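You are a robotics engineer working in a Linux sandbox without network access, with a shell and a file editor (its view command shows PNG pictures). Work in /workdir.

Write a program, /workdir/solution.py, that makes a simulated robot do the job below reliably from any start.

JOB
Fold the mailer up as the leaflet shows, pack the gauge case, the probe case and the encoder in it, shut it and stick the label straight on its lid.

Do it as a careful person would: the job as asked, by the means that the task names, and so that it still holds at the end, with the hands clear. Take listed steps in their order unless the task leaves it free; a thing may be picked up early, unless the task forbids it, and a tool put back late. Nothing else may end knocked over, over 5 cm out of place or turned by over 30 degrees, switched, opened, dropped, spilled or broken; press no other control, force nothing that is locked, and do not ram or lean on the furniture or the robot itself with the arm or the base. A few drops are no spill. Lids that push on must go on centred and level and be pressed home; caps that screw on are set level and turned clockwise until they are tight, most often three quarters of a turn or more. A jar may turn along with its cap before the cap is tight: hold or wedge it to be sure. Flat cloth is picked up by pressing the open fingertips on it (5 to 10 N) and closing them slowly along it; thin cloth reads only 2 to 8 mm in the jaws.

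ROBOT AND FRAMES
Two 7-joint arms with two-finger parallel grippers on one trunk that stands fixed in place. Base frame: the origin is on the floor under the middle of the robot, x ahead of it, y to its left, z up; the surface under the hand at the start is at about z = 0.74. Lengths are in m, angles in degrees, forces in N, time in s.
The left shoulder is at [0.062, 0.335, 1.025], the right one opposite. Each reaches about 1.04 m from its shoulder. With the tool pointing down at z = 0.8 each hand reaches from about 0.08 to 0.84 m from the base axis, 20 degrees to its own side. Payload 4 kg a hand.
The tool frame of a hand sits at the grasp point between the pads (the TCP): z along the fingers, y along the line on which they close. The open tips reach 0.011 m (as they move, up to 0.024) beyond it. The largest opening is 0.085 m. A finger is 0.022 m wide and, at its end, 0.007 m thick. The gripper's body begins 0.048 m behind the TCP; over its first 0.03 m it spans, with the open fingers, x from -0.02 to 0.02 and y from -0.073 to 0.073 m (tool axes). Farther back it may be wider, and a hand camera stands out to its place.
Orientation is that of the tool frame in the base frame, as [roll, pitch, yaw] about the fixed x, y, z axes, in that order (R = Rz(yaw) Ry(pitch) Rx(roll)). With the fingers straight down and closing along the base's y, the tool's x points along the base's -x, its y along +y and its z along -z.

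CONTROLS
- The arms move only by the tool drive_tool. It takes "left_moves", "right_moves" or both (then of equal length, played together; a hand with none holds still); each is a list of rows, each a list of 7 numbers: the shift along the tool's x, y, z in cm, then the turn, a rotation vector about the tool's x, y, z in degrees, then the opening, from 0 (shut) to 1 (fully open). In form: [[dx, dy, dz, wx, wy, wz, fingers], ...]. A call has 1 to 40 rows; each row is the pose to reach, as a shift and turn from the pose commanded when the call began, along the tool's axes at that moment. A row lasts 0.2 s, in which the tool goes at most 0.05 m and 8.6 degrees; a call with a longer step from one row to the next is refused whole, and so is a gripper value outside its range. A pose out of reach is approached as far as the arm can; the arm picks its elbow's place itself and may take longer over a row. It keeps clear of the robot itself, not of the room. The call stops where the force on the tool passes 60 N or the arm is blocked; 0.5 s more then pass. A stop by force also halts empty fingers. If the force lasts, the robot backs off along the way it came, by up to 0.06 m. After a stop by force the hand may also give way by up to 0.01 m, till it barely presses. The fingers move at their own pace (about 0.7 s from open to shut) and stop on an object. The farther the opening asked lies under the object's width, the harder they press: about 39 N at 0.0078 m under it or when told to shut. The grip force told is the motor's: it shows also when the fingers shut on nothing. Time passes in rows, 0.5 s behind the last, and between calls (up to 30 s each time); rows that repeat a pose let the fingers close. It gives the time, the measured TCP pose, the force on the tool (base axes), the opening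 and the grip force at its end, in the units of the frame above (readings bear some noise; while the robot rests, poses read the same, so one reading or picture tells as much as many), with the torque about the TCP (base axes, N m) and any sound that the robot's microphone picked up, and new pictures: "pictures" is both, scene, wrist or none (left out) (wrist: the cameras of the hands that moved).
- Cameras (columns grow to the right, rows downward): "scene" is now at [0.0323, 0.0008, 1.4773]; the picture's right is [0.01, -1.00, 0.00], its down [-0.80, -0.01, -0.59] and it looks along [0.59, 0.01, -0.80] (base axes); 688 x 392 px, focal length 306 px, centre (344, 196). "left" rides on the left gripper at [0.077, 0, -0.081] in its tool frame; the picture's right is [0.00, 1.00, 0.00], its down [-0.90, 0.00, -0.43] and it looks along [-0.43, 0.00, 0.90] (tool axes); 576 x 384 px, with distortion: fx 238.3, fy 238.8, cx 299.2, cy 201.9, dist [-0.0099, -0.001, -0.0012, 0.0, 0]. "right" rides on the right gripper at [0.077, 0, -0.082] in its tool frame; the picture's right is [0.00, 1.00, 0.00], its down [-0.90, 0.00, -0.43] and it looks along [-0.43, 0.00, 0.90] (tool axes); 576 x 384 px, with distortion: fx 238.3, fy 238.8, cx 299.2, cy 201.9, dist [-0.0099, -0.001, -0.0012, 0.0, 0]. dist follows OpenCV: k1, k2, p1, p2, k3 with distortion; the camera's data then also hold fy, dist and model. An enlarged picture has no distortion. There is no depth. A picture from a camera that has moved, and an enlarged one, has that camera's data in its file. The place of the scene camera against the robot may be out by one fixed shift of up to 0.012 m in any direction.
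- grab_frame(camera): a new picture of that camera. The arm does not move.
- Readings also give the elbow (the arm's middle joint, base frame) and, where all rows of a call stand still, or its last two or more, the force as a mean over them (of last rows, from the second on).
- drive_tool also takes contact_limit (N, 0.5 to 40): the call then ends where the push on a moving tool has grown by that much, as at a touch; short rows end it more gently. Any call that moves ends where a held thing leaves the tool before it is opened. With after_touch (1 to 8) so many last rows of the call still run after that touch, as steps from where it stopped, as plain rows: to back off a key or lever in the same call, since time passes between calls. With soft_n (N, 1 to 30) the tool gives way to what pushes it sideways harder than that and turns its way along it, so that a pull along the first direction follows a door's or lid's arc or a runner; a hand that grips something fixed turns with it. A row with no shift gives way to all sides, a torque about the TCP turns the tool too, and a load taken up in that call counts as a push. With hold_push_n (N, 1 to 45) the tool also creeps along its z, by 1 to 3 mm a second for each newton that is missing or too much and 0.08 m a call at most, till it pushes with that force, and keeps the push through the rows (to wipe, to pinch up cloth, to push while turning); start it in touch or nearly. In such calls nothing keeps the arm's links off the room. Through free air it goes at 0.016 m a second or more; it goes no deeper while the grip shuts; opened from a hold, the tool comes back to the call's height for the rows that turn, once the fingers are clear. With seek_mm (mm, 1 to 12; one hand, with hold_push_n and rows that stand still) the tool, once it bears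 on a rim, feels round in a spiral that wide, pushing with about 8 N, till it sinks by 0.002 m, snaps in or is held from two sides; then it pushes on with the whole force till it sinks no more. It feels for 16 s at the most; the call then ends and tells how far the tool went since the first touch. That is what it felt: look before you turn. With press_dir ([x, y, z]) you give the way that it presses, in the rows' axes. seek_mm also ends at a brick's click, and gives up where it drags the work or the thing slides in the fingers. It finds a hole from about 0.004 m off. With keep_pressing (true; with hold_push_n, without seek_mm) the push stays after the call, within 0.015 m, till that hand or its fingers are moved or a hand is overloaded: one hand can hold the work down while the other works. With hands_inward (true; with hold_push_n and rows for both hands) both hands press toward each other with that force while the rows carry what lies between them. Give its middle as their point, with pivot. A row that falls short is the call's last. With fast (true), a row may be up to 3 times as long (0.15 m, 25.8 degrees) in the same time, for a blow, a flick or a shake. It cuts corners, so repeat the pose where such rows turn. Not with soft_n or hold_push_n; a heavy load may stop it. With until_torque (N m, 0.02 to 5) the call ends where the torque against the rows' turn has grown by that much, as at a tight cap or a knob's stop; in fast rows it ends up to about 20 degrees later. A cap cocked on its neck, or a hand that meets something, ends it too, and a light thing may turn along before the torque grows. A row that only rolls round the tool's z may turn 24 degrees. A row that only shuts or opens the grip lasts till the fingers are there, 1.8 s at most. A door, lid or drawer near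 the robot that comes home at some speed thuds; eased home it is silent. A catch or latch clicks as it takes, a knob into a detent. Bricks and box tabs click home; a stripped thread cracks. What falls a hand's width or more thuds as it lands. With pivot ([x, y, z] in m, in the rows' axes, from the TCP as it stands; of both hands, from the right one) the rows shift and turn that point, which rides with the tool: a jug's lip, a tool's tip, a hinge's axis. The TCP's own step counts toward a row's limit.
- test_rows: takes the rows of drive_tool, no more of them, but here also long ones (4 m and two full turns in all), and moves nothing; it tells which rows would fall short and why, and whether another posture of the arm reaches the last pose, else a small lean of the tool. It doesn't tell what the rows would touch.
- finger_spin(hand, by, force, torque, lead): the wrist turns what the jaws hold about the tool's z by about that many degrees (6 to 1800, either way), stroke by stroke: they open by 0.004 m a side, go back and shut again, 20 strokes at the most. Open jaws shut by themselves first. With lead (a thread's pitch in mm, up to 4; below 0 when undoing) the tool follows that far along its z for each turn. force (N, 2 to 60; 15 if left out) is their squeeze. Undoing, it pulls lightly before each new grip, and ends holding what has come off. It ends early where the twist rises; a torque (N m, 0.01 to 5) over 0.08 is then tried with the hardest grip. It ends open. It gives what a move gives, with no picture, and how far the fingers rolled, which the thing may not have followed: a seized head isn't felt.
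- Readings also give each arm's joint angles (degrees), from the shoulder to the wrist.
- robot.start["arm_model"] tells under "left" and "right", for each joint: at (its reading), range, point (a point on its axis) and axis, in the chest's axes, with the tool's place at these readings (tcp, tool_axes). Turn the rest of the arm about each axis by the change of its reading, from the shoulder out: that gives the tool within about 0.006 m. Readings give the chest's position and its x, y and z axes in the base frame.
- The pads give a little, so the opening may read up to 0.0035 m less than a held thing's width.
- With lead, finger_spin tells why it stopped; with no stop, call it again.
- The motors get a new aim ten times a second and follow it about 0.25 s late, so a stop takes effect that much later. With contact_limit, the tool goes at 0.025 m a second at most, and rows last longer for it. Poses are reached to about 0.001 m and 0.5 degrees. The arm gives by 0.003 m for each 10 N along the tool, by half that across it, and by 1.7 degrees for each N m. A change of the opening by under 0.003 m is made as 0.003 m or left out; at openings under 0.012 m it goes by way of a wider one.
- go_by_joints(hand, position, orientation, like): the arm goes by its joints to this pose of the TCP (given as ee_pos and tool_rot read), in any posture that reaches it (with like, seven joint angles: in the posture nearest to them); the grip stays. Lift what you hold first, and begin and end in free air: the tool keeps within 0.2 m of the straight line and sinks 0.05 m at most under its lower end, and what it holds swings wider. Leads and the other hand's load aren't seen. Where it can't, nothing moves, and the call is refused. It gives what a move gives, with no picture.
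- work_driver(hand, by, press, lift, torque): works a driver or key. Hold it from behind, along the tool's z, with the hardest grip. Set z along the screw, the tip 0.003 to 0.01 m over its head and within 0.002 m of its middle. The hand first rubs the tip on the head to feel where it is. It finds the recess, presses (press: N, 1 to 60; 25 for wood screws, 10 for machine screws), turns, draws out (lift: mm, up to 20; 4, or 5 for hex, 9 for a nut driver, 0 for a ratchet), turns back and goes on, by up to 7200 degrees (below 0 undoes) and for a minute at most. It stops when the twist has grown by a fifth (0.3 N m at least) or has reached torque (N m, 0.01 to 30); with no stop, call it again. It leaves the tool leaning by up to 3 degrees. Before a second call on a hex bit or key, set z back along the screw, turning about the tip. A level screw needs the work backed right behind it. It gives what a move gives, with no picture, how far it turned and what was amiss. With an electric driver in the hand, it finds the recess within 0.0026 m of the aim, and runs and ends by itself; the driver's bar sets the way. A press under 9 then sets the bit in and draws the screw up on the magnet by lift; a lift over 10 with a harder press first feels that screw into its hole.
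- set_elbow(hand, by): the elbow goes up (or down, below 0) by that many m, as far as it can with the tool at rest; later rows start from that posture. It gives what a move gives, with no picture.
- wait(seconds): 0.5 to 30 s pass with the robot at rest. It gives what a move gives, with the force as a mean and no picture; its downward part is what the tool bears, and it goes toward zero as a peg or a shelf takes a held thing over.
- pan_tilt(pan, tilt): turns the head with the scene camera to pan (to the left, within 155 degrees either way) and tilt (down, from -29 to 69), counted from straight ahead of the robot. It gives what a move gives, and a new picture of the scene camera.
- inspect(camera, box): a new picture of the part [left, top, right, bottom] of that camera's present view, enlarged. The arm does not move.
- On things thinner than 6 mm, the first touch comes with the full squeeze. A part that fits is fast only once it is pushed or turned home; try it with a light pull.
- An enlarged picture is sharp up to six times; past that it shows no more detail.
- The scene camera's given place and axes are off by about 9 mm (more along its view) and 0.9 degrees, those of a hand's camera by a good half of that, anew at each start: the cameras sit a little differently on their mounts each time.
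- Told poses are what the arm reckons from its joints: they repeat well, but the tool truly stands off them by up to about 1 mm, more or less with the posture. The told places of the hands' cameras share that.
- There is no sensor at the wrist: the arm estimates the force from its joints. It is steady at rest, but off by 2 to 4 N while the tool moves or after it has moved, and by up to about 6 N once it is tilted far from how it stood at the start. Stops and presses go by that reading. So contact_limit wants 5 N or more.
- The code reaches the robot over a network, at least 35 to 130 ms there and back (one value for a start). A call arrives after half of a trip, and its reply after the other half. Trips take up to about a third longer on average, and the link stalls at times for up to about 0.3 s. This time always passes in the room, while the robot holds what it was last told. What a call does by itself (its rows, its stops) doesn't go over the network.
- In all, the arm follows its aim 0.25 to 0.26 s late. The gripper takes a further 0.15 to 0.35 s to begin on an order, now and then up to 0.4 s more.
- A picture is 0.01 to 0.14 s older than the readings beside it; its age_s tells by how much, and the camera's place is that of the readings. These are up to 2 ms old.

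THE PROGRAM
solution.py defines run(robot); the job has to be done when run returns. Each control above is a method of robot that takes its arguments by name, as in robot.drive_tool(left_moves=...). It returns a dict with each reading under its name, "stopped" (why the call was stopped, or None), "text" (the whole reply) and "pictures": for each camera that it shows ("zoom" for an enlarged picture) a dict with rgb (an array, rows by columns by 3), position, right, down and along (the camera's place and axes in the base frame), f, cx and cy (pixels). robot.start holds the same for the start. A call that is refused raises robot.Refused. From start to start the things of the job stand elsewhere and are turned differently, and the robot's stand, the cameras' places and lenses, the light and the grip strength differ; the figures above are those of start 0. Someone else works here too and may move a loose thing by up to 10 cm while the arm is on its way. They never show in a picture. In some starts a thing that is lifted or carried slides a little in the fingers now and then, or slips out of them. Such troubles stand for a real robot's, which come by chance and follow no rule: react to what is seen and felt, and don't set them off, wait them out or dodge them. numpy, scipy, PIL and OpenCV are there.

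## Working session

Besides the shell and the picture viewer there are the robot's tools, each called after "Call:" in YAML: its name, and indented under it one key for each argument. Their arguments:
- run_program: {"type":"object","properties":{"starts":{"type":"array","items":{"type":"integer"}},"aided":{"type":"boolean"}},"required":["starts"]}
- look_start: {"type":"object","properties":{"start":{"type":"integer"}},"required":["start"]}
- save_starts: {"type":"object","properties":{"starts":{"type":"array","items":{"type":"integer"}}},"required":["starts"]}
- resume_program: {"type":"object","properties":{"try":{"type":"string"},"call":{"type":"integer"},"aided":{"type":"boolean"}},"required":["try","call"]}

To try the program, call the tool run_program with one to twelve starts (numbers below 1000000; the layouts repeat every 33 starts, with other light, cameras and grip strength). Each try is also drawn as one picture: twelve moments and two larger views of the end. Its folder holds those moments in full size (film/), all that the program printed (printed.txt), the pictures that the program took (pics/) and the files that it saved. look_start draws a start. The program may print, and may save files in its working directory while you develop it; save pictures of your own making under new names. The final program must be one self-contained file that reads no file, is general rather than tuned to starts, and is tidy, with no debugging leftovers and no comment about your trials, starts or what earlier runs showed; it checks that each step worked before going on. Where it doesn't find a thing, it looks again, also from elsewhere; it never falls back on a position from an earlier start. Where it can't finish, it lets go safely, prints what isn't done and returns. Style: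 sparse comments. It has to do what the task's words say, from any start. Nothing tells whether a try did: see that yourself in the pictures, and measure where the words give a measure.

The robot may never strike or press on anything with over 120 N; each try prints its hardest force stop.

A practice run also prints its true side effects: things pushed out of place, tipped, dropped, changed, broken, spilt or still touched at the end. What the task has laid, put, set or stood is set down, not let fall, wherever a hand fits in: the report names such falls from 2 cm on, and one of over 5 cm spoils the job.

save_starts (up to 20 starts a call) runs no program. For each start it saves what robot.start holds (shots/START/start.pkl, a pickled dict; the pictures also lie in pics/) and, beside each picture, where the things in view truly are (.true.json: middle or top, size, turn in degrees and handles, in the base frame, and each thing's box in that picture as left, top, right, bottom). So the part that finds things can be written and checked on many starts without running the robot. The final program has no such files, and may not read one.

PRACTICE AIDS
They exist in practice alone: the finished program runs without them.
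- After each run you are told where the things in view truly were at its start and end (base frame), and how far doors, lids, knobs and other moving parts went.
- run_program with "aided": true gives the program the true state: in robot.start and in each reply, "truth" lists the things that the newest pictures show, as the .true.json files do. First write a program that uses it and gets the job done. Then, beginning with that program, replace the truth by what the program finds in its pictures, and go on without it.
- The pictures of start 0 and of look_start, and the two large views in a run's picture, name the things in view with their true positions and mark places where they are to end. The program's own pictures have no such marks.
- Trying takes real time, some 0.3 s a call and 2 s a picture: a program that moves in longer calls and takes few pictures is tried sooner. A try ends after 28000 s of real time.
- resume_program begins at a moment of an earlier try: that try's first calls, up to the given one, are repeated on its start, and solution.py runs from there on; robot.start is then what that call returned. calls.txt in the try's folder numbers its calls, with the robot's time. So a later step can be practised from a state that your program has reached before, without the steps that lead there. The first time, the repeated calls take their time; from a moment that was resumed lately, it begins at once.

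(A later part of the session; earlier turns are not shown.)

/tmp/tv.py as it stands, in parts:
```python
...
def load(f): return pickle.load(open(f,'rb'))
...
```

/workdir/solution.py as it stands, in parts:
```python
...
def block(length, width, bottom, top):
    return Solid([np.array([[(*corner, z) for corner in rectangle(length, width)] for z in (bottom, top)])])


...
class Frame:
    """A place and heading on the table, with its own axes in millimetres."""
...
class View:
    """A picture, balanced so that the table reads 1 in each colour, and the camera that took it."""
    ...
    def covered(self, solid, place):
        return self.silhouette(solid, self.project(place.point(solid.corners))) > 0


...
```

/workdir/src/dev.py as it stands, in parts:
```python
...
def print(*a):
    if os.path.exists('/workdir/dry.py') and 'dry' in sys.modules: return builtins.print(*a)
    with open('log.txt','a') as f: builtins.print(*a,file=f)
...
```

```bash
cd /workdir; cat src/e_label.py src/f_pack.py src/t1.py; cat lg.sh; ./lg.sh 063 13 | head -150
```

```text
class Labeller:
    """Peels the label off its feeder by the front right corner and sticks it on the lid."""

    THIRD = 100 / 3
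    ON_FEEDER = np.array([0.0, 0.0, 75.0])
    ON_LID = np.array([20.0, 0.0, 76.0])

    def __init__(self, rig):
        self.rig = rig
        self.skew, self.camera = 0, 1

    def pinch(self, frame, middle, bend, roll=0, gap=0.0, back=0, clear=0):
        """The pose that holds the corner bent up, its fold line placed as for a label with this middle."""
        along = np.array([-sin(self.skew), cos(self.skew), 0])
        tip = np.array([5.5 + 11 * cos(self.skew), -10.5 - 11 * sin(self.skew), gap / 2 - clear]) - back * along
        R = turn(Y, -roll) @ turn(X, -bend)
        return frame.tip(middle + (X - Y) * self.THIRD / 2 + R @ tip, R @ aim(along, self.camera * np.cross(along, Z)), gap)

    def peeling(self, label, bend):
        def scoop(risen, **options):
            lag = np.array([0, cos(bend) - cos(risen), sin(risen) - sin(bend)]) * self.THIRD
            return self.pinch(label, self.ON_FEEDER + lag, bend, gap=40, **options)

        entry = [scoop(0, back=60, clear=7), scoop(0, clear=7)]
        take = [*(scoop(risen) for risen in np.linspace(0, bend, 6)),
                *(self.pinch(label, self.ON_FEEDER, bend, gap=gap) for gap in (32, 24, 16, 8, 0))]
        peel = [self.pinch(label, self.ON_FEEDER + (0, y, z), bend, roll) for y, z, roll in
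                ((0, 1, 10), (0, 3, 20), (1, 12, 20), (5, 30, 15), (5, 60, 5), (0, 110, 0))]
        return entry, take, peel

    def sink(self, box, slope, above=0, **options):
        """The pose in which the label slopes down to the lid, with its far edge where it is to stay."""
        return self.pinch(box, self.ON_LID + 2 * self.THIRD * np.array([0, 1 - cos(slope), sin(slope)]) + above * Z, 45, **options)

    def transfer(self, lifted, box):
        return [lifted, *(self.rig.chain['right'].within_reach(shifted(pose, (0.97 - pose[0][2]) * Z)) for pose in (lifted, self.sink(box, 45)))]

    def choose_grip(self, label, box):
        """Settle how to hold the corner; returns its bend and the way on to the lid, if one posture serves for both."""
        chain, options = self.rig.chain['right'], []
        for bend, self.skew in ((45, 0), (58, 0), (45, 30), (58, 30), (70, 0), (70, 30)):
            for self.camera in (1, -1):
                entry, take, peel = self.peeling(label, bend)
                taking, laying = [*entry, take[-1], peel[1], peel[-1]], [self.sink(box, 45), self.sink(box, 0)]
                onward = self.transfer(peel[-1], box) + laying
                options += [(chain.best(taking + onward)[0], self.skew, self.camera, bend, onward),
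                            (max(chain.best(taking)[0], chain.best(laying)[0]) + 3, self.skew, self.camera, bend, [])]
            if min(option[0] for option in options) < 1.5:
                break
        cost, self.skew, self.camera, bend, onward = min(options, key=lambda option: option[0])
        TRACE(self.rig, 'right', (round(cost, 1), self.skew, self.camera, bend, len(onward)))
        return bend, onward

    def take(self, label, box):
        rig = self.rig
        bend, onward = self.choose_grip(label, box)
        entry, take, peel = self.peeling(label, bend)
        rig.approach('right', entry + take + peel + onward, 0.92)
        rig.go('right', entry[1], step=0.015); lab(rig, 'in', label)
        rig.go('right', *take[:6], step=0.005); lab(rig, 'scooped', label)
        rig.go('right', *take[6:], dwell=4); lab(rig, 'shut', label)
        for p in peel: rig.go('right', p, step=0.008, swing=4); lab(rig, 'peel', label)

    def stick(self, box):
        rig = self.rig
        lay = [self.sink(box, 45, 30), self.sink(box, 45, 5), *(self.sink(box, slope) for slope in (45, 36, 27, 18, 9, 1))]
        rig.approach('right', lay, 0.97); lab(rig, 'above', box); zoom(rig, box, 'above', 130, (20, 0, 100))
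        rig.go('right', *lay[1:], step=0.006); lab(rig, 'laid', box)
        axes = lean(-22, 0, -X)
        spots = [self.ON_LID + (self.THIRD * x + 10, self.THIRD * y, 4) for x, y in
                 ((0, 1), (-1, 1), (-1, 0), (-1, -1), (0, 0), (1, 1), (1, 0), (0, -1), (1, -1))]
        rig.approach('left', [box.tip(spots[0] + 40 * Z, axes), box.tip(spots[3], axes), box.tip(spots[5], axes)], 0.92)
        for number, spot in enumerate(spots):
            rig.go('left', box.tip(spot + 12 * Z, axes), box.tip(spot, axes), step=0.015)
            rig.press('left', 10, 0.014); print('   ', np.round(rig.force('left')), tipnow(rig, box, 'left'))
            if number == 4:
                zoom(rig, box, 'held', 130, (20, 0, 80))
                rig.go('right', *(self.sink(box, 1, gap=gap) for gap in (6, 12, 18)), dwell=3); lab(rig, 'open', box)
                rig.go('right', self.sink(box, 1, gap=18, back=35), step=0.005); lab(rig, 'out', box)
                rig.go('right', shifted(self.sink(box, 1, gap=18, back=60), box.axes @ (0.15, 0, 0.06)))
                zoom(rig, box, 'free', 130, (20, 0, 80))
            rig.go('left', box.tip(spot + 12 * Z, axes), step=0.008)
        rig.go('left', box.tip(spots[-1] + (-220, 0, 120), axes)); lab(rig, 'done', box); zoom(rig, box, 'done', 130, (20, 0, 80))


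class Packer:
    """Puts the things into the mailer with the left hand."""

    LEAN = 15
    GATE = (-240, -52)
    ROOM = [(0, -150), (-215, -150), (-215, 600), (0, 600)]

    def __init__(self, rig, eyes, arranger):
        self.rig, self.eyes, self.arranger, self.box = rig, eyes, arranger, eyes.box

    def holding(self, frame, gap, at=(0, 0, 0), turned=np.eye(3)):
        """The pose that holds a thing which lies along the frame's Y, with the middle of its underside here."""
        return frame.tip(at + turned @ (0, 0, 7), turned @ lean(0, -self.LEAN, -Y), gap)

    def grasp(self, thing, frame):
        return [self.holding(frame, thing.width + 28, at) for at in ((0, -12, 45), (0, 0, 0))]

    def carry(self, thing, frame):
        """The way, low over the table, to the mailer's side."""
        gate = Frame(*self.box.point(self.GATE)[:2], self.box.yaw)
        twist = wrap(frame.yaw - gate.yaw - 70) + 70
        frames = [Frame(*frame.toward(gate, t).origin[:2], frame.yaw - t * twist) for t in np.linspace(0, 1, 5)]
        return [shifted(self.holding(frame, thing.width, (0, 0, 28)), grip=(thing.width - 8) / 85) for frame in frames]

    def entry(self, thing):
        """The way in under the tuck flap and down to the thing's place."""
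        rests = 3.5 + thing.width / 2 * abs(sin(thing.tilt))
        keys = [(-200, -52, 105, 4, 0), (-110, -52, 112, 8, 0), (0, -50, 112, 12, 0), (0, -8, 98, 12, 0), (0, 0, 72, 12, 0),
                (thing.slot * 0.3, 3, 45, 6, 0.6), (thing.slot * 0.9, 4, rests + 14, 0, 1), (thing.slot, 4, rests, 0, 1)]
        return [shifted(self.holding(self.box, thing.width, (x, y, z), turn(Y, tilt * thing.tilt) @ turn(X, pitch)),
                        grip=(thing.width - 8) / 85) for x, y, z, pitch, tilt in keys]

    def choose_end(self, thing, places):
        """The frame in which to take a thing, or None if it has to be slid to a better place first."""
        place, cover, chain = places[thing], self.arranger.cover, self.rig.chain['left']
        others = cover([other.outline(places[other]) for other in places if other is not thing])
        if ((cover([place.point(rectangle(40, thing.width + 60))]) & others).any()
                or (cover([thing.outline(place)]) & cover([self.box.point(self.ROOM)])).any()):
            return None
        frames = [Frame(*place.origin[:2], place.yaw + turned) for turned in (-90, 90)]
        frames = [frame for frame in frames if frame.point((0, -135))[1] < max(0.47, place.origin[1] + 0.05)]
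        costs = [chain.best([*self.grasp(thing, frame), *self.carry(thing, frame), *self.entry(thing)])[0] for frame in frames]
        TRACE(self.rig, 'left', np.round(costs, 1))
        return frames[np.argmin(costs)] if min(costs) < 5 else None

    def held(self, thing):
        return abs(self.rig.gap('left') - thing.width) < 4

    def take(self, thing, frame):
        rig, (above, around), way = self.rig, self.grasp(thing, frame), self.carry(thing, frame)
        rig.approach('left', [above, around, *way, *self.entry(thing)], 0.90)
        if not rig.go('left', around, step=0.015, contact_limit=10):
            rig.go('left', shifted(self.holding(frame, thing.width), grip=way[0][2]), dwell=4)
            TRACE(rig, 'left', f"gap {rig.gap('left')}")
            if self.held(thing):
                rig.go('left', *way, step=0.02)
                if self.held(thing):
                    return True
                rig.go('left', shifted(rig.aimed['left'], -0.022 * Z), step=0.01, contact_limit=8)
        rig.grip('left', 1.0, 3)
        return False

    def stow(self, thing):
        rig, way, loose = self.rig, self.entry(thing), (thing.width + 7) / 85
        rig.go('left', *way[:3], step=0.025)
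        s = rig.go('left', *way[3:], step=0.012, contact_limit=12); print('   stow', bool(s), np.round(rig.force('left')), tipnow(rig, self.box, 'left'), rig.gap('left'))
        held = self.held(thing)
        rig.grip('left', loose, 3)
        rig.go('left', shifted(way[-2], 0.004 * Z, loose), step=0.008)
        rig.go('left', *(shifted(pose, grip=loose) for pose in way[-3::-1]), step=0.025)
        return held

    def pack(self):
        for number, thing in enumerate(THINGS):
            for _ in range(6):
                self.rig.stand_clear('left')
                places = self.eyes.things(THINGS[number:])
                print('  thing', tof(thing.name) and off(tof(thing.name), places[thing], 180))
                frame = self.choose_end(thing, places)
                if frame is None:
                    self.arranger.slide(self.arranger.way_out(thing, places, [], [self.box.point(self.ROOM)], 0.62, 35)[1])
                elif self.take(thing, frame) and self.stow(thing):
                    break
            else:
                raise Failed(f'the {thing.name} could not be packed')

def run(robot):
    rig=Rig(robot); eyes=Eyes(rig)
    if rig.state['left_elbow'][1]>.39: rig.call('set_elbow',hand='left',by=.2)
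    rig.stand_clear(); eyes.calibrate()
    a=Arranger(rig,eyes); a.prepare()
    f=Folder(rig,eyes); f.fold_tray(); f.fold_lid(); rig.stand_clear(); eyes.track()
    Packer(rig,eyes,a).pack(); rig.stand_clear(); eyes.track(); zoom(rig,f.box,'packed',200)
    f.shut(); rig.stand_clear(); eyes.track()
    L=Labeller(rig); l=eyes.label_closely(); print('label',tof('label') and off(tof('label'),l)); L.take(l,f.box); L.stick(f.box); rig.stand_clear(); eyes.track()
#!/bin/bash
# lg.sh run start [from] : compact log
grep -v "> . direct\|> . by joints\|> . None" runs/$1_start$2/log.txt | sed 's/np.float64//g; s/array//g; s/  */ /g; s/, /,/g; s/\.0\b//g' | cut -c1-${4:-170} | tail -n +${3:-1}
 0 calibrate [0.77] e[-18.5,-14.1,0.9] t8 [0.475,-0.005] -64 
 > r travel missed [1,-1,3]
 > c ((0.9),[18.6,14.9,-1.3,0.9,0.2,9.9,1.2,0.8,1.1,-1.5,3.3,-5.6,-0.4,-0.1,0.8,0.4,1.8,18.4,-0,0.4,0.2]) 
 10 prepare [0.98] e[-0.2,1.3,-0.3] t60 [0.475,-0.005] -64 
 > l [(15,[0.696,0.286],[0.66,0.345])] 
 12 prepare [0.98] e[-0.2,1.3,-0.3] t82 [0.475,-0.005] -64 
 > l [] 
 14 prepare [0.98] e[-0.7,1.5,-0.4] t105 [0.453,0.031] -84 
 > l [] 
 16 prepare [0.97] e[-0.6,1.6,-0.4] t127 [0.448,0.034] -87 
 > l [] 
 18 prepare [0.96] e[-0.8,2.1,-0.4] t150 [0.445,0.034] -88 
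 > l [] 
 20 hold [((0.66),0)] e[-0.6,1.5,-0.5] t166 L[-2,-1,26] R[-4,0,0] [0.445,0.034] -88 
 21 front wall [((0.63),5157)] e[-0.8,1.9,-0.1] t174 L[6,-2,22] [0.452,0.034] -88 fw=39
 22 back wall [((0.92),13888)] e[-1.1,-6.3,-0.4] t209 [0.451,0.033] -89 27 fw=37
 > r travel missed [1,33,-12]
 23 hold [((0.81),0)] e[-0.7,2.1,-0.4] t228 R[-3,-3,28] [0.443,0.033] -89 bw=26 fw=37
 back tip 19.1 [ 3. -0. 40.]
 24 back wall [((0.79),5603)] e[-0.3,2,-0.3] t264 [0.443,0.033] -89 bw=82 fw=37 lbe=-38 lid=-28 rbe=-38
 25 hold [((0.85),0)] e[-0.4,1.7,-0.4] t270 R[1,0,27] [0.443,0.033] -89 bw=82 fw=37 lbe=-38 lid=-28 rbe=-38
 front tip 36.2 [-8. 4. 19.]
 front tip 23.4 [ 2. 0. 25.]
 26 front wall [((0.66),4035)] e[-0.5,1.9,-0.3] t297 R[1,1,27] [0.443,0.033] -89 bw=82 lfe=-40 lid=-28 rbe=-38 rfe=-40
 27 left front ear [((0.84),531)] e[-0.3,1.9,-0.5] t328 R[0,0,28] [0.443,0.033] -89 bw=82 fw=82 lfe=83 lid=-28 rbe=-38 rfe=-40
 28 left back ear [((0.87),464)] e[-0.4,1.8,-0.5] t345 R[1,0,27] [0.443,0.033] -89 bw=82 fw=82 lfe=83 rbe=-38
 29 hold [((0.75),0)] e[-0.5,1.6,-0.5] t356 L[-2,0,29] [0.442,0.032] -89 bw=82 fw=82 lfe=83 lid=-29 rbe=-38
 30 right front ear [((0.78),396)] e[-0.4,1.7,-0.4] t367 L[-2,0,29] [0.442,0.032] -89 bw=82 fw=81 lfe=83
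 31 right back ear [((0.78),2310)] e[-0.4,1.8,-0.4] t391 L[-1,-2,28] [0.442,0.032] -89 bw=69 fw=81 lfe=83
 32 lid [((0.79),5793)] e[-0.2,2,-0.4] t426 L[-1,0,28] [0.443,0.032] -89 bw=87 lfe=83
 33 right side [((0.8),1013)] e[-0,1.5,-0.6] t438 L[-1,2,27] [0.443,0.034] -89 bw=87 lfe=83 riw=27
 > r stopped in row 12 (right hand): the held thing left the tool; the commanded pose is now the measured one [-0,-0,0]
 > s click,click 
 latch 0 2 [107.7,0.8,5.3] 9.5 [-2. -9. 53.]
 34 right side [((0.68),8619)] e[-0.3,1.4,-0.4] t488 L[-4,1,28] [0.443,0.031] -89 lfe=83 riw=93 rwt=86
 35 hold [((0.66),0)] e[-0.4,2,-0.6] t515 R[-3,1,27] [0.443,0.031] -89 riw=93 rwt=86
 36 left side [((0.8),1405)] e[-0.4,2,-0.4] t526 R[-3,-4,27] [0.444,0.025] -89 liw=28 lid=-2 riw=93 rwt=86
 > l stopped in row 12 (left hand): the held thing left the tool; the commanded pose is now the measured one [-1,0,-1]
 > s click,click 
 latch 0 2 [-107.6,-0.1,5.4] 9.1 [-2. 6. 52.]
 37 left side [((0.67),8900)] e[0,2,-0.3] t571 R[-5,-3,29] [0.444,0.027] -89 liw=98 lwt=81 riw=93 rwt=86
 38 left wing [((0.76),2100)] e[0.2,1.7,-0.5] t590 R[-4,-3,29] [0.444,0.028] -89 llw=52 riw=94 rwt=86
 39 left wing [((0.82),2090)] e[0.2,1.8,-0.3] t617 R[-1,2,26] [0.442,0.032] -87 liw=99 llw=93 lid=-5 riw=94 rwt=86
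 40 hold [((0.58),0)] e[0.1,1.9,-0.5] t639 L[-1,1,30] [0.442,0.032] -87 liw=99 lwt=80 lid=-5 rwt=86
 41 right wing [((0.68),1733)] e[0.2,1.6,-0.3] t666 L[-1,1,30] [0.442,0.032] -87 liw=99 lwt=80 riw=94 rlw=52
 42 right wing [((0.67),1453)] e[0.2,1.8,-0.3] t689 L[-1,1,29] [0.442,0.032] -87 liw=100 lwt=80 riw=94 rlw=92
 43 tuck flap [((0.75),6101)] e[-0.1,1.6,-0.2] t704 L[-1,1,29] [0.442,0.032] -87 liw=100 lwt=80 riw=94 tf=49
 44 tuck flap [((0.72),0)] e[0,1.5,-0.2] t721 L[0,1,29] [0.442,0.032] -87 liw=100 lwt=80 riw=95 tf=74
 45 run [((0.98),0)] e[-0,1.5,-0.6] t730 [0.442,0.032] -87 liw=100 llw=93 lwt=80 rlw=92 tf=74
 thing [1.8,-4,0.8]
 > l [1.7] 
 > l stopped in row 4 (left hand): the force on the tool changed by as much as was asked; the commanded pose now lies on the row's line,as far along as the tool got [2,-4
 thing [2.3,-4.4,0.8]
 > l [1.9] 
 > l gap 50.2 
 stow False [ 2. -2. -1.] [-55.3,3.7,18.6] 50.2
 thing [5.2,-3.1,-0.9]
 > l [3.2 1.6] 
 > l gap 36.1 
 stow False [-1. -0. 1.] [64.1,3.7,16.8] 36.1
 thing [5.3,-1.2,0.5]
 > l [2.9 1.6] 
 > l gap 39.9 
 stow False [ 0. -1. -1.] [7.2,4.1,10.6] 39.9
 50 run [((0.98),0)] e[-0.1,1.5,-0.6] t859 [0.442,0.032] -87 liw=100 llw=93 lwt=80 rlw=92 tf=74
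 packed t859 [0.442,0.032] -87 liw=100 llw=93 lwt=80 rlw=92 tf=74
 51 lid [((0.68),14392)] e[-0.1,1.3,0.1] t893 [0.44,0.031] -87 liw=100 llw=93 lwt=80 lid=91 rlw=92 rwt=85 tf=89
 52 run [((0.58),0)] e[0.4,-0.6,-0.2] t896 [0.44,0.031] -87 liw=100 llw=93 lwt=80 rwt=85
label [-0.2,1.9,-0.1]
 > r ((1.4),0,1,70,5) 
 in g 39.1 [-4,-4,19] [34,-28,68] ([0,-2,76],0,0,[0.814,0.817])
 > r stopped in row 7 (right hand): the held thing left the tool; the commanded pose is now the measured one [0,0,-1]
 scooped g 40.3 [0,0,-1] [33,-1,92] ([-6,3,91],0,0,[0.814,0.849])
 shut g 0.4 [-1,-3,1] [33,-22,85] ([-5,2,91],0,0,[0.814,0.847])
 peel g 0.4 [0,-4,0] [32,-22,88] ([-7,4,94],1,2,[0.814,0.853])
 peel g 0.4 [0,-5,0] [30,-22,93] ([-9,4,97],1,6,[0.814,0.859])
 peel g 0.4 [0,-1,1] [28,-19,102] ([-8,7,101],-1,15,[0.815,0.868])
 peel g 0.4 [0,-1,0] [30,-16,119] ([-6,8,109],-1,30,[0.815,0.883])
 peel g 0.4 [0,-1,0] [32,-16,147] ([-3,-6,122],4,66,[0.815,0.909])
 peel g 0.4 [0,-1,0] [33,-20,195] ([-1,-17,170],4,75,[0.859,0.961])
 above g 0.4 [0,-1,1] [53,-6,161] ([20,5,138],-352,58,[0.835,0.922])
 above t941 [0.44,0.031] -87 lwt=80 lid=91 riw=95 rlw=92 rwt=85
 laid g 0.4 [1,0,1] [54,-25,85] ([20,-1,89],-358,2,[0.816,0.841])
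 [-1. 1. 9.] [29.9,33.1,81.2]
 [-2. 1. 11.] [-3.8,33,80.9]
 [-1. -1. 9.] [-3.3,-0.6,79.7]
 [-1. -0. 10.] [-3.2,-33.6,78.4]
 [-0. 1. 10.] [30.3,-0.3,79.7]
 held t973 L[0,1,10] R[-1,-1,-7] [0.443,0.031] -90 lwt=80 lid=91 riw=95 rlw=92 rwt=85
 open g 18.2 [1,-1,0] [53,-19,92] ([20,0,88],-361,2,[0.814,0.842])
 out g 18.2 [1,0,0] [53,-44,117] ([20,0,77],-361,2,[0.814,0.819])
 free t979 L[0,1,10] [0.443,0.031] -90 lwt=80 lid=91 riw=95 rlw=92 rwt=85
 [-2. -0. 9.] [63.9,33.1,80.8]
 [-0. 1. 11.] [63,0.3,79.6]
 [-2. -0. 9.] [29.2,-33.4,78.7]
 [-2. -1. 9.] [63,-33.9,78.6]
 done g 18.2 [0,-1,1] [185,-58,186] ([20,0,76],-361,2,[0.814,0.818])
 done t1001 [0.443,0.031] -90 liw=100 llw=93 lwt=80 riw=95 rlw=92 rwt=85
 > r travel missed [2,19,-6]
 55 run [((0.62),0)] e[-0.1,-0.4,-0.4] t1007 [0.443,0.031] -90 liw=100 llw=93 lwt=80 rwt=85
```

```bash
cd /workdir; ls runs | tail -30 | tr '\n' ' '; grep -l "left the tool" runs/05[3-9]*/log.txt runs/06*/log.txt runs/05[3-9]*/printed.txt 2>/dev/null; ./lg.sh 060 6 | tail -60 | head -30; cat dry.py | head -60; nproc
```

```text
044_start9 045_start9 046_start9 047_start9 048_start9 049_start9 050_start9 051_start9 052_start9 053_start9 054_start17 054_start4 054_start8 055_start13 055_start17 055_start6 056_start17 056_start6 057_start6 058_start17 058_start6 059_start6 060_start17 060_start6 061_start13 061_start17 062_start12 062_start4 062_start7 063_start13 runs/058_start6/log.txt
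runs/060_start17/log.txt
runs/060_start6/log.txt
runs/061_start13/log.txt
runs/063_start13/log.txt
 > l travel missed [-2,0,10]
 run t638 [0.504,0.03] -93 liw=102 llw=93 lwt=78 rlw=93 rwt=80 tf=75
 lid t638 [0.504,0.03] -93 liw=102 llw=93 lwt=78 rlw=93 rwt=80 tf=75
 > l [2.6 0.2] 
 > l gap 50.2 
 False [ 1. -2. 2.] [-1.7,-11,102.1] 50.2
 False [0. 0. 1.] [-1.1,-4.4,76] 50.2
 False [ 3. -3. 2.] [-17.5,0.9,48.9] 50.2
 False [ 2. -4. 1.] [-51.9,1.7,29.7] 50.2
 > l stopped in row 2 (left hand): the force on the tool changed by as much as was asked; the commanded pose now lies on the row's line,as far along as the tool got [-2,-
 True [ 0. -1. 3.] [-52.5,1.8,28.3] 50.2
 > l [0.3] 
 > l gap 36.1 
 False [ 0. -2. 1.] [-1,-7.9,104.2] 36.1
 False [ 1. -1. 3.] [0.3,-0.3,78.3] 36.1
 False [0. 0. 2.] [17.9,3.9,51.9] 36.1
 False [ 0. -0. 2.] [57.1,5.9,30.6] 36.1
 False [-1. 1. 6.] [63.2,5.5,18.3] 36.1
 > l [0.1 5.3] 
 > l gap 39.9 
 False [-1. -1. 0.] [-0.2,-8,105] 39.9
 False [ 1. -1. 2.] [0,-0.2,79.1] 39.9
 False [ 0. -0. 3.] [1.9,3.8,52.1] 39.9
 False [ 0. -2. 1.] [5.9,5.7,24.7] 39.9
 False [ 1. -2. 2.] [6.6,5.6,10.5] 39.9
 run t759 [0.504,0.03] -93 liw=102 llw=93 lwt=78 rlw=93 rwt=80 tf=75
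 packed t759 [0.504,0.03] -93 liw=102 llw=93 lwt=78 rlw=93 rwt=80 tf=75
 pressed t787 R[-2,1,5] [0.502,0.029] -93 liw=102 llw=93 lwt=77 lid=91 rlw=93 rwt=80 tf=89
 off t788 R[-3,1,-2] [0.502,0.029] -93 liw=102 llw=93 lwt=77 lid=91 rlw=93 rwt=80 tf=89
 free t790 [0.502,0.029] -93 liw=102 llw=93 lwt=77 lid=91 rlw=93 rwt=80 tf=89
"""Dry run: fake robot with ideal tracking, to check reach/strain without the simulator."""
import traceback,sys,pickle,numpy as np,importlib.util
from scipy.spatial.transform import Rotation
spec=importlib.util.spec_from_file_location('s','/workdir/solution.py'); S=importlib.util.module_from_spec(spec); spec.loader.exec_module(S)
class Fake:
    class Refused(Exception): pass
    def __init__(s,n=9):
        s.start=pickle.load(open(f'/workdir/shots/{n}/start.pkl','rb')); s.st=dict(s.start); s.ch={h:S.Chain(s.start,h) for h in('left','right')}; s.t=0; s.worst=0
        s.q={h:np.radians([s.start[h+'_joint angles']]) for h in s.ch}
        s.p={h:(np.array(s.start[h+'_ee_pos']),Rotation.from_euler('xyz',s.start[h+'_tool_rot'],degrees=True).as_matrix()) for h in s.ch}
    def rep(s):
        for h in s.ch:
            s.st[h+'_ee_pos']=s.p[h][0].tolist(); s.st[h+'_tool_rot']=Rotation.from_matrix(s.p[h][1]).as_euler('xyz',degrees=True).tolist(); s.st[h+'_joint angles']=np.degrees(s.q[h][0]).tolist()
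        s.st.update(time=s.t,stopped=None,text=''); return dict(s.st)
    def drive_tool(s,**k):
        n=0
        for h in s.ch:
            rows=k.get(h+'_moves')
            if not rows: continue
            p0,R0=s.p[h]; n=len(rows)
            for r in rows:
                s.p[h]=(p0+R0@np.array(r[:3])/100,R0@Rotation.from_rotvec(r[3:6],degrees=True).as_matrix())
                s.q[h],miss,el=s.ch[h].solve(s.q[h],s.p[h],3); c=s.ch[h].strain(s.q[h],el)[0]
                if c>4 or miss[0]>.003: print(f'      ! {h} strain {c:.1f} miss {miss[0]:.3f}',np.round(s.p[h][0],3),np.round(np.degrees(s.q[h][0])))
            s.st[h+'_finger_gap']=rows[-1][6]*.085
        s.t+=n*.2+.6; return s.rep()
    def go_by_joints(s,hand,position,orientation,like):
        s.q[hand]=np.radians([like]); s.p[hand]=(np.array(position),Rotation.from_euler('xyz',orientation,degrees=True).as_matrix()); s.t+=10; return s.rep()
def setup(x=.531,y=.016,yaw=-89,n=9):
    S.look=lambda *a,**k:{}; S.ang=S.peek=S.lab=S.zoom=lambda *a,**k:{}; S.qs=lambda *a:None; S.Folder.relocate=lambda s:None
    S.Rig.press=lambda s,h,n,deepest=0:np.zeros(3)
    r=Fake(n); rig=S.Rig(r); return r,rig,S.Folder(rig,None,S.Frame(x,y,yaw))
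def cloud(gap):
    """gripper corner points in tool frame, mm"""
    g=gap/2; t=S.tip_reach(gap); P=[]
    def ring(x0,x1,y,d): P.extend((x,s*yy,24-d) for x in np.linspace(x0,x1,5) for s in(-1,1) for yy in (y,y/2))
    ring(-11,11,g+6.5,24-t); ring(-11,11,g+12,31-t); ring(-11,11,g+12,55-t); ring(-18,18,g+33,75-t); ring(-20,20,62+gap/12,90); ring(-20,20,50,110)
    for d in(110,125,141): ring(65,97,13,d); ring(-55,0,25,d)
    for d in(165,193): ring(-45,77,48,d)
    for d in range(130,340,30): P.extend((46*np.cos(a),46*np.sin(a),24-d) for a in np.arange(0,6.3,.5))
    return np.array(P)
LOG=[]
_d=Fake.drive_tool
def logged(s,**k):
    for h in s.ch:
        p0,R0=s.p[h]
        for r in k.get(h+'_moves') or []: LOG.append((h+':'+next((f.name for f in traceback.extract_stack()[::-1] if f.name not in('logged','call','move','go','travel','approach','grip','stroke','<genexpr>')),''),p0+R0@np.array(r[:3])/100,R0@Rotation.from_rotvec(r[3:6],degrees=True).as_matrix(),r[6]*85))
    return _d(s,**k)
Fake.drive_tool=logged
2
```

```bash
cd /workdir; ls runs/063_start13/ | tr '\n' ' '; python3 -c "
import pickle,cv2,numpy as np
d=pickle.load(open('runs/063_start13/d050.pkl','rb')); im=d['zoom']['rgb']; print(im.shape,d['tag']); cv2.imwrite('/tmp/a.png',cv2.resize(im,None,fx=1.5,fy=1.5)[...,::-1])"
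```

```text
calls.txt d000.pkl d001.pkl d002.pkl d003.pkl d004.pkl d005.pkl d006.pkl d007.pkl d008.pkl d009.pkl d010.pkl d011.pkl d012.pkl d013.pkl d014.pkl d015.pkl d016.pkl d017.pkl d018.pkl d019.pkl d020.pkl d021.pkl d022.pkl d023.pkl d024.pkl d025.pkl d026.pkl d027.pkl d028.pkl d029.pkl d030.pkl d031.pkl d032.pkl d033.pkl d034.pkl d035.pkl d036.pkl d037.pkl d038.pkl d039.pkl d040.pkl d041.pkl d042.pkl d043.pkl d044.pkl d045.pkl d046.pkl d047.pkl d048.pkl d049.pkl d050.pkl d051.pkl d052.pkl d053.pkl d054.pkl d055.pkl film film.png log.txt pics printed.txt shots.png solution.py (392, 688, 3) run
```

View /tmp/a.png

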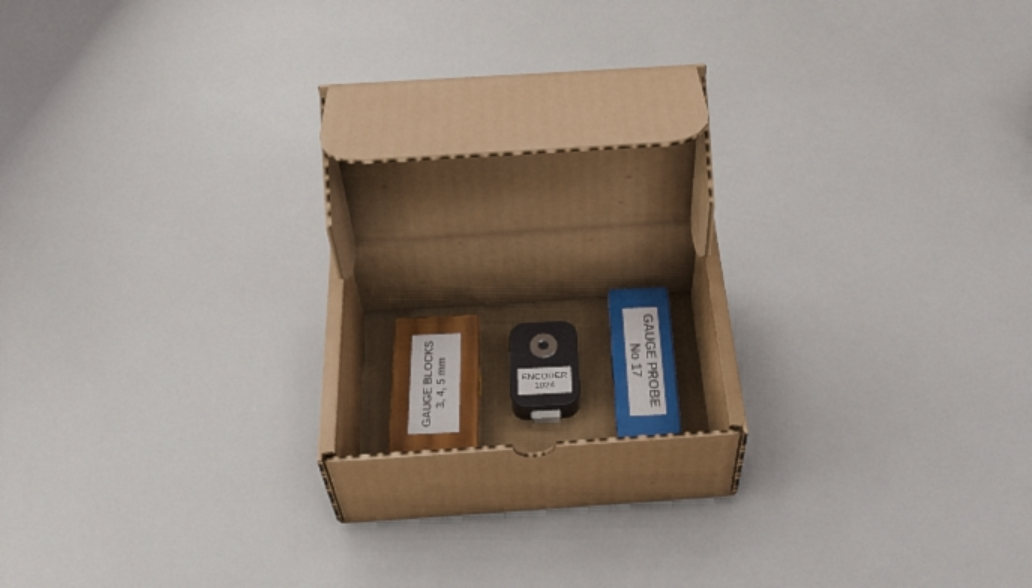

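```bash
cd /workdir; grep -n "changed by as much" runs/063_start13/log.txt | cut -c180-; grep -n -i "contact_limit" runs/063_start13/calls.txt | cut -c1-260 | sed -n 1,12p; python3 - <<'E'
import pickle,cv2,numpy as np,importlib.util
spec=importlib.util.spec_from_file_location('s','/workdir/solution.py'); S=importlib.util.module_from_spec(spec); spec.loader.exec_module(S)
for k in (45,50):
    d=pickle.load(open(f'runs/063_start13/d0{k}.pkl','rb')); v=S.View(d['zoom'],d['errors']['scene']); B=S.Frame(*d['box'])
    sat=v.colour['blue']*-0.18/v.light; m=v.covered(S.block(190,120,0,17),B)
    print(np.histogram(sat[m],np.arange(-.4,1.7,.1))[0], np.median(sat[v.colour['brown']>1]))
E
```

```text
.0, 7.0]
[    0     0     0     0     0     0    40   393  6721 21349  1713    70
     5     0     0     0     0     0     0     0] 0.531765
[  153   114   145   275  5123   812   537   731  1698 13191  1718   932
   691  1551   410     9     0     0     0     0] 0.5314878
```

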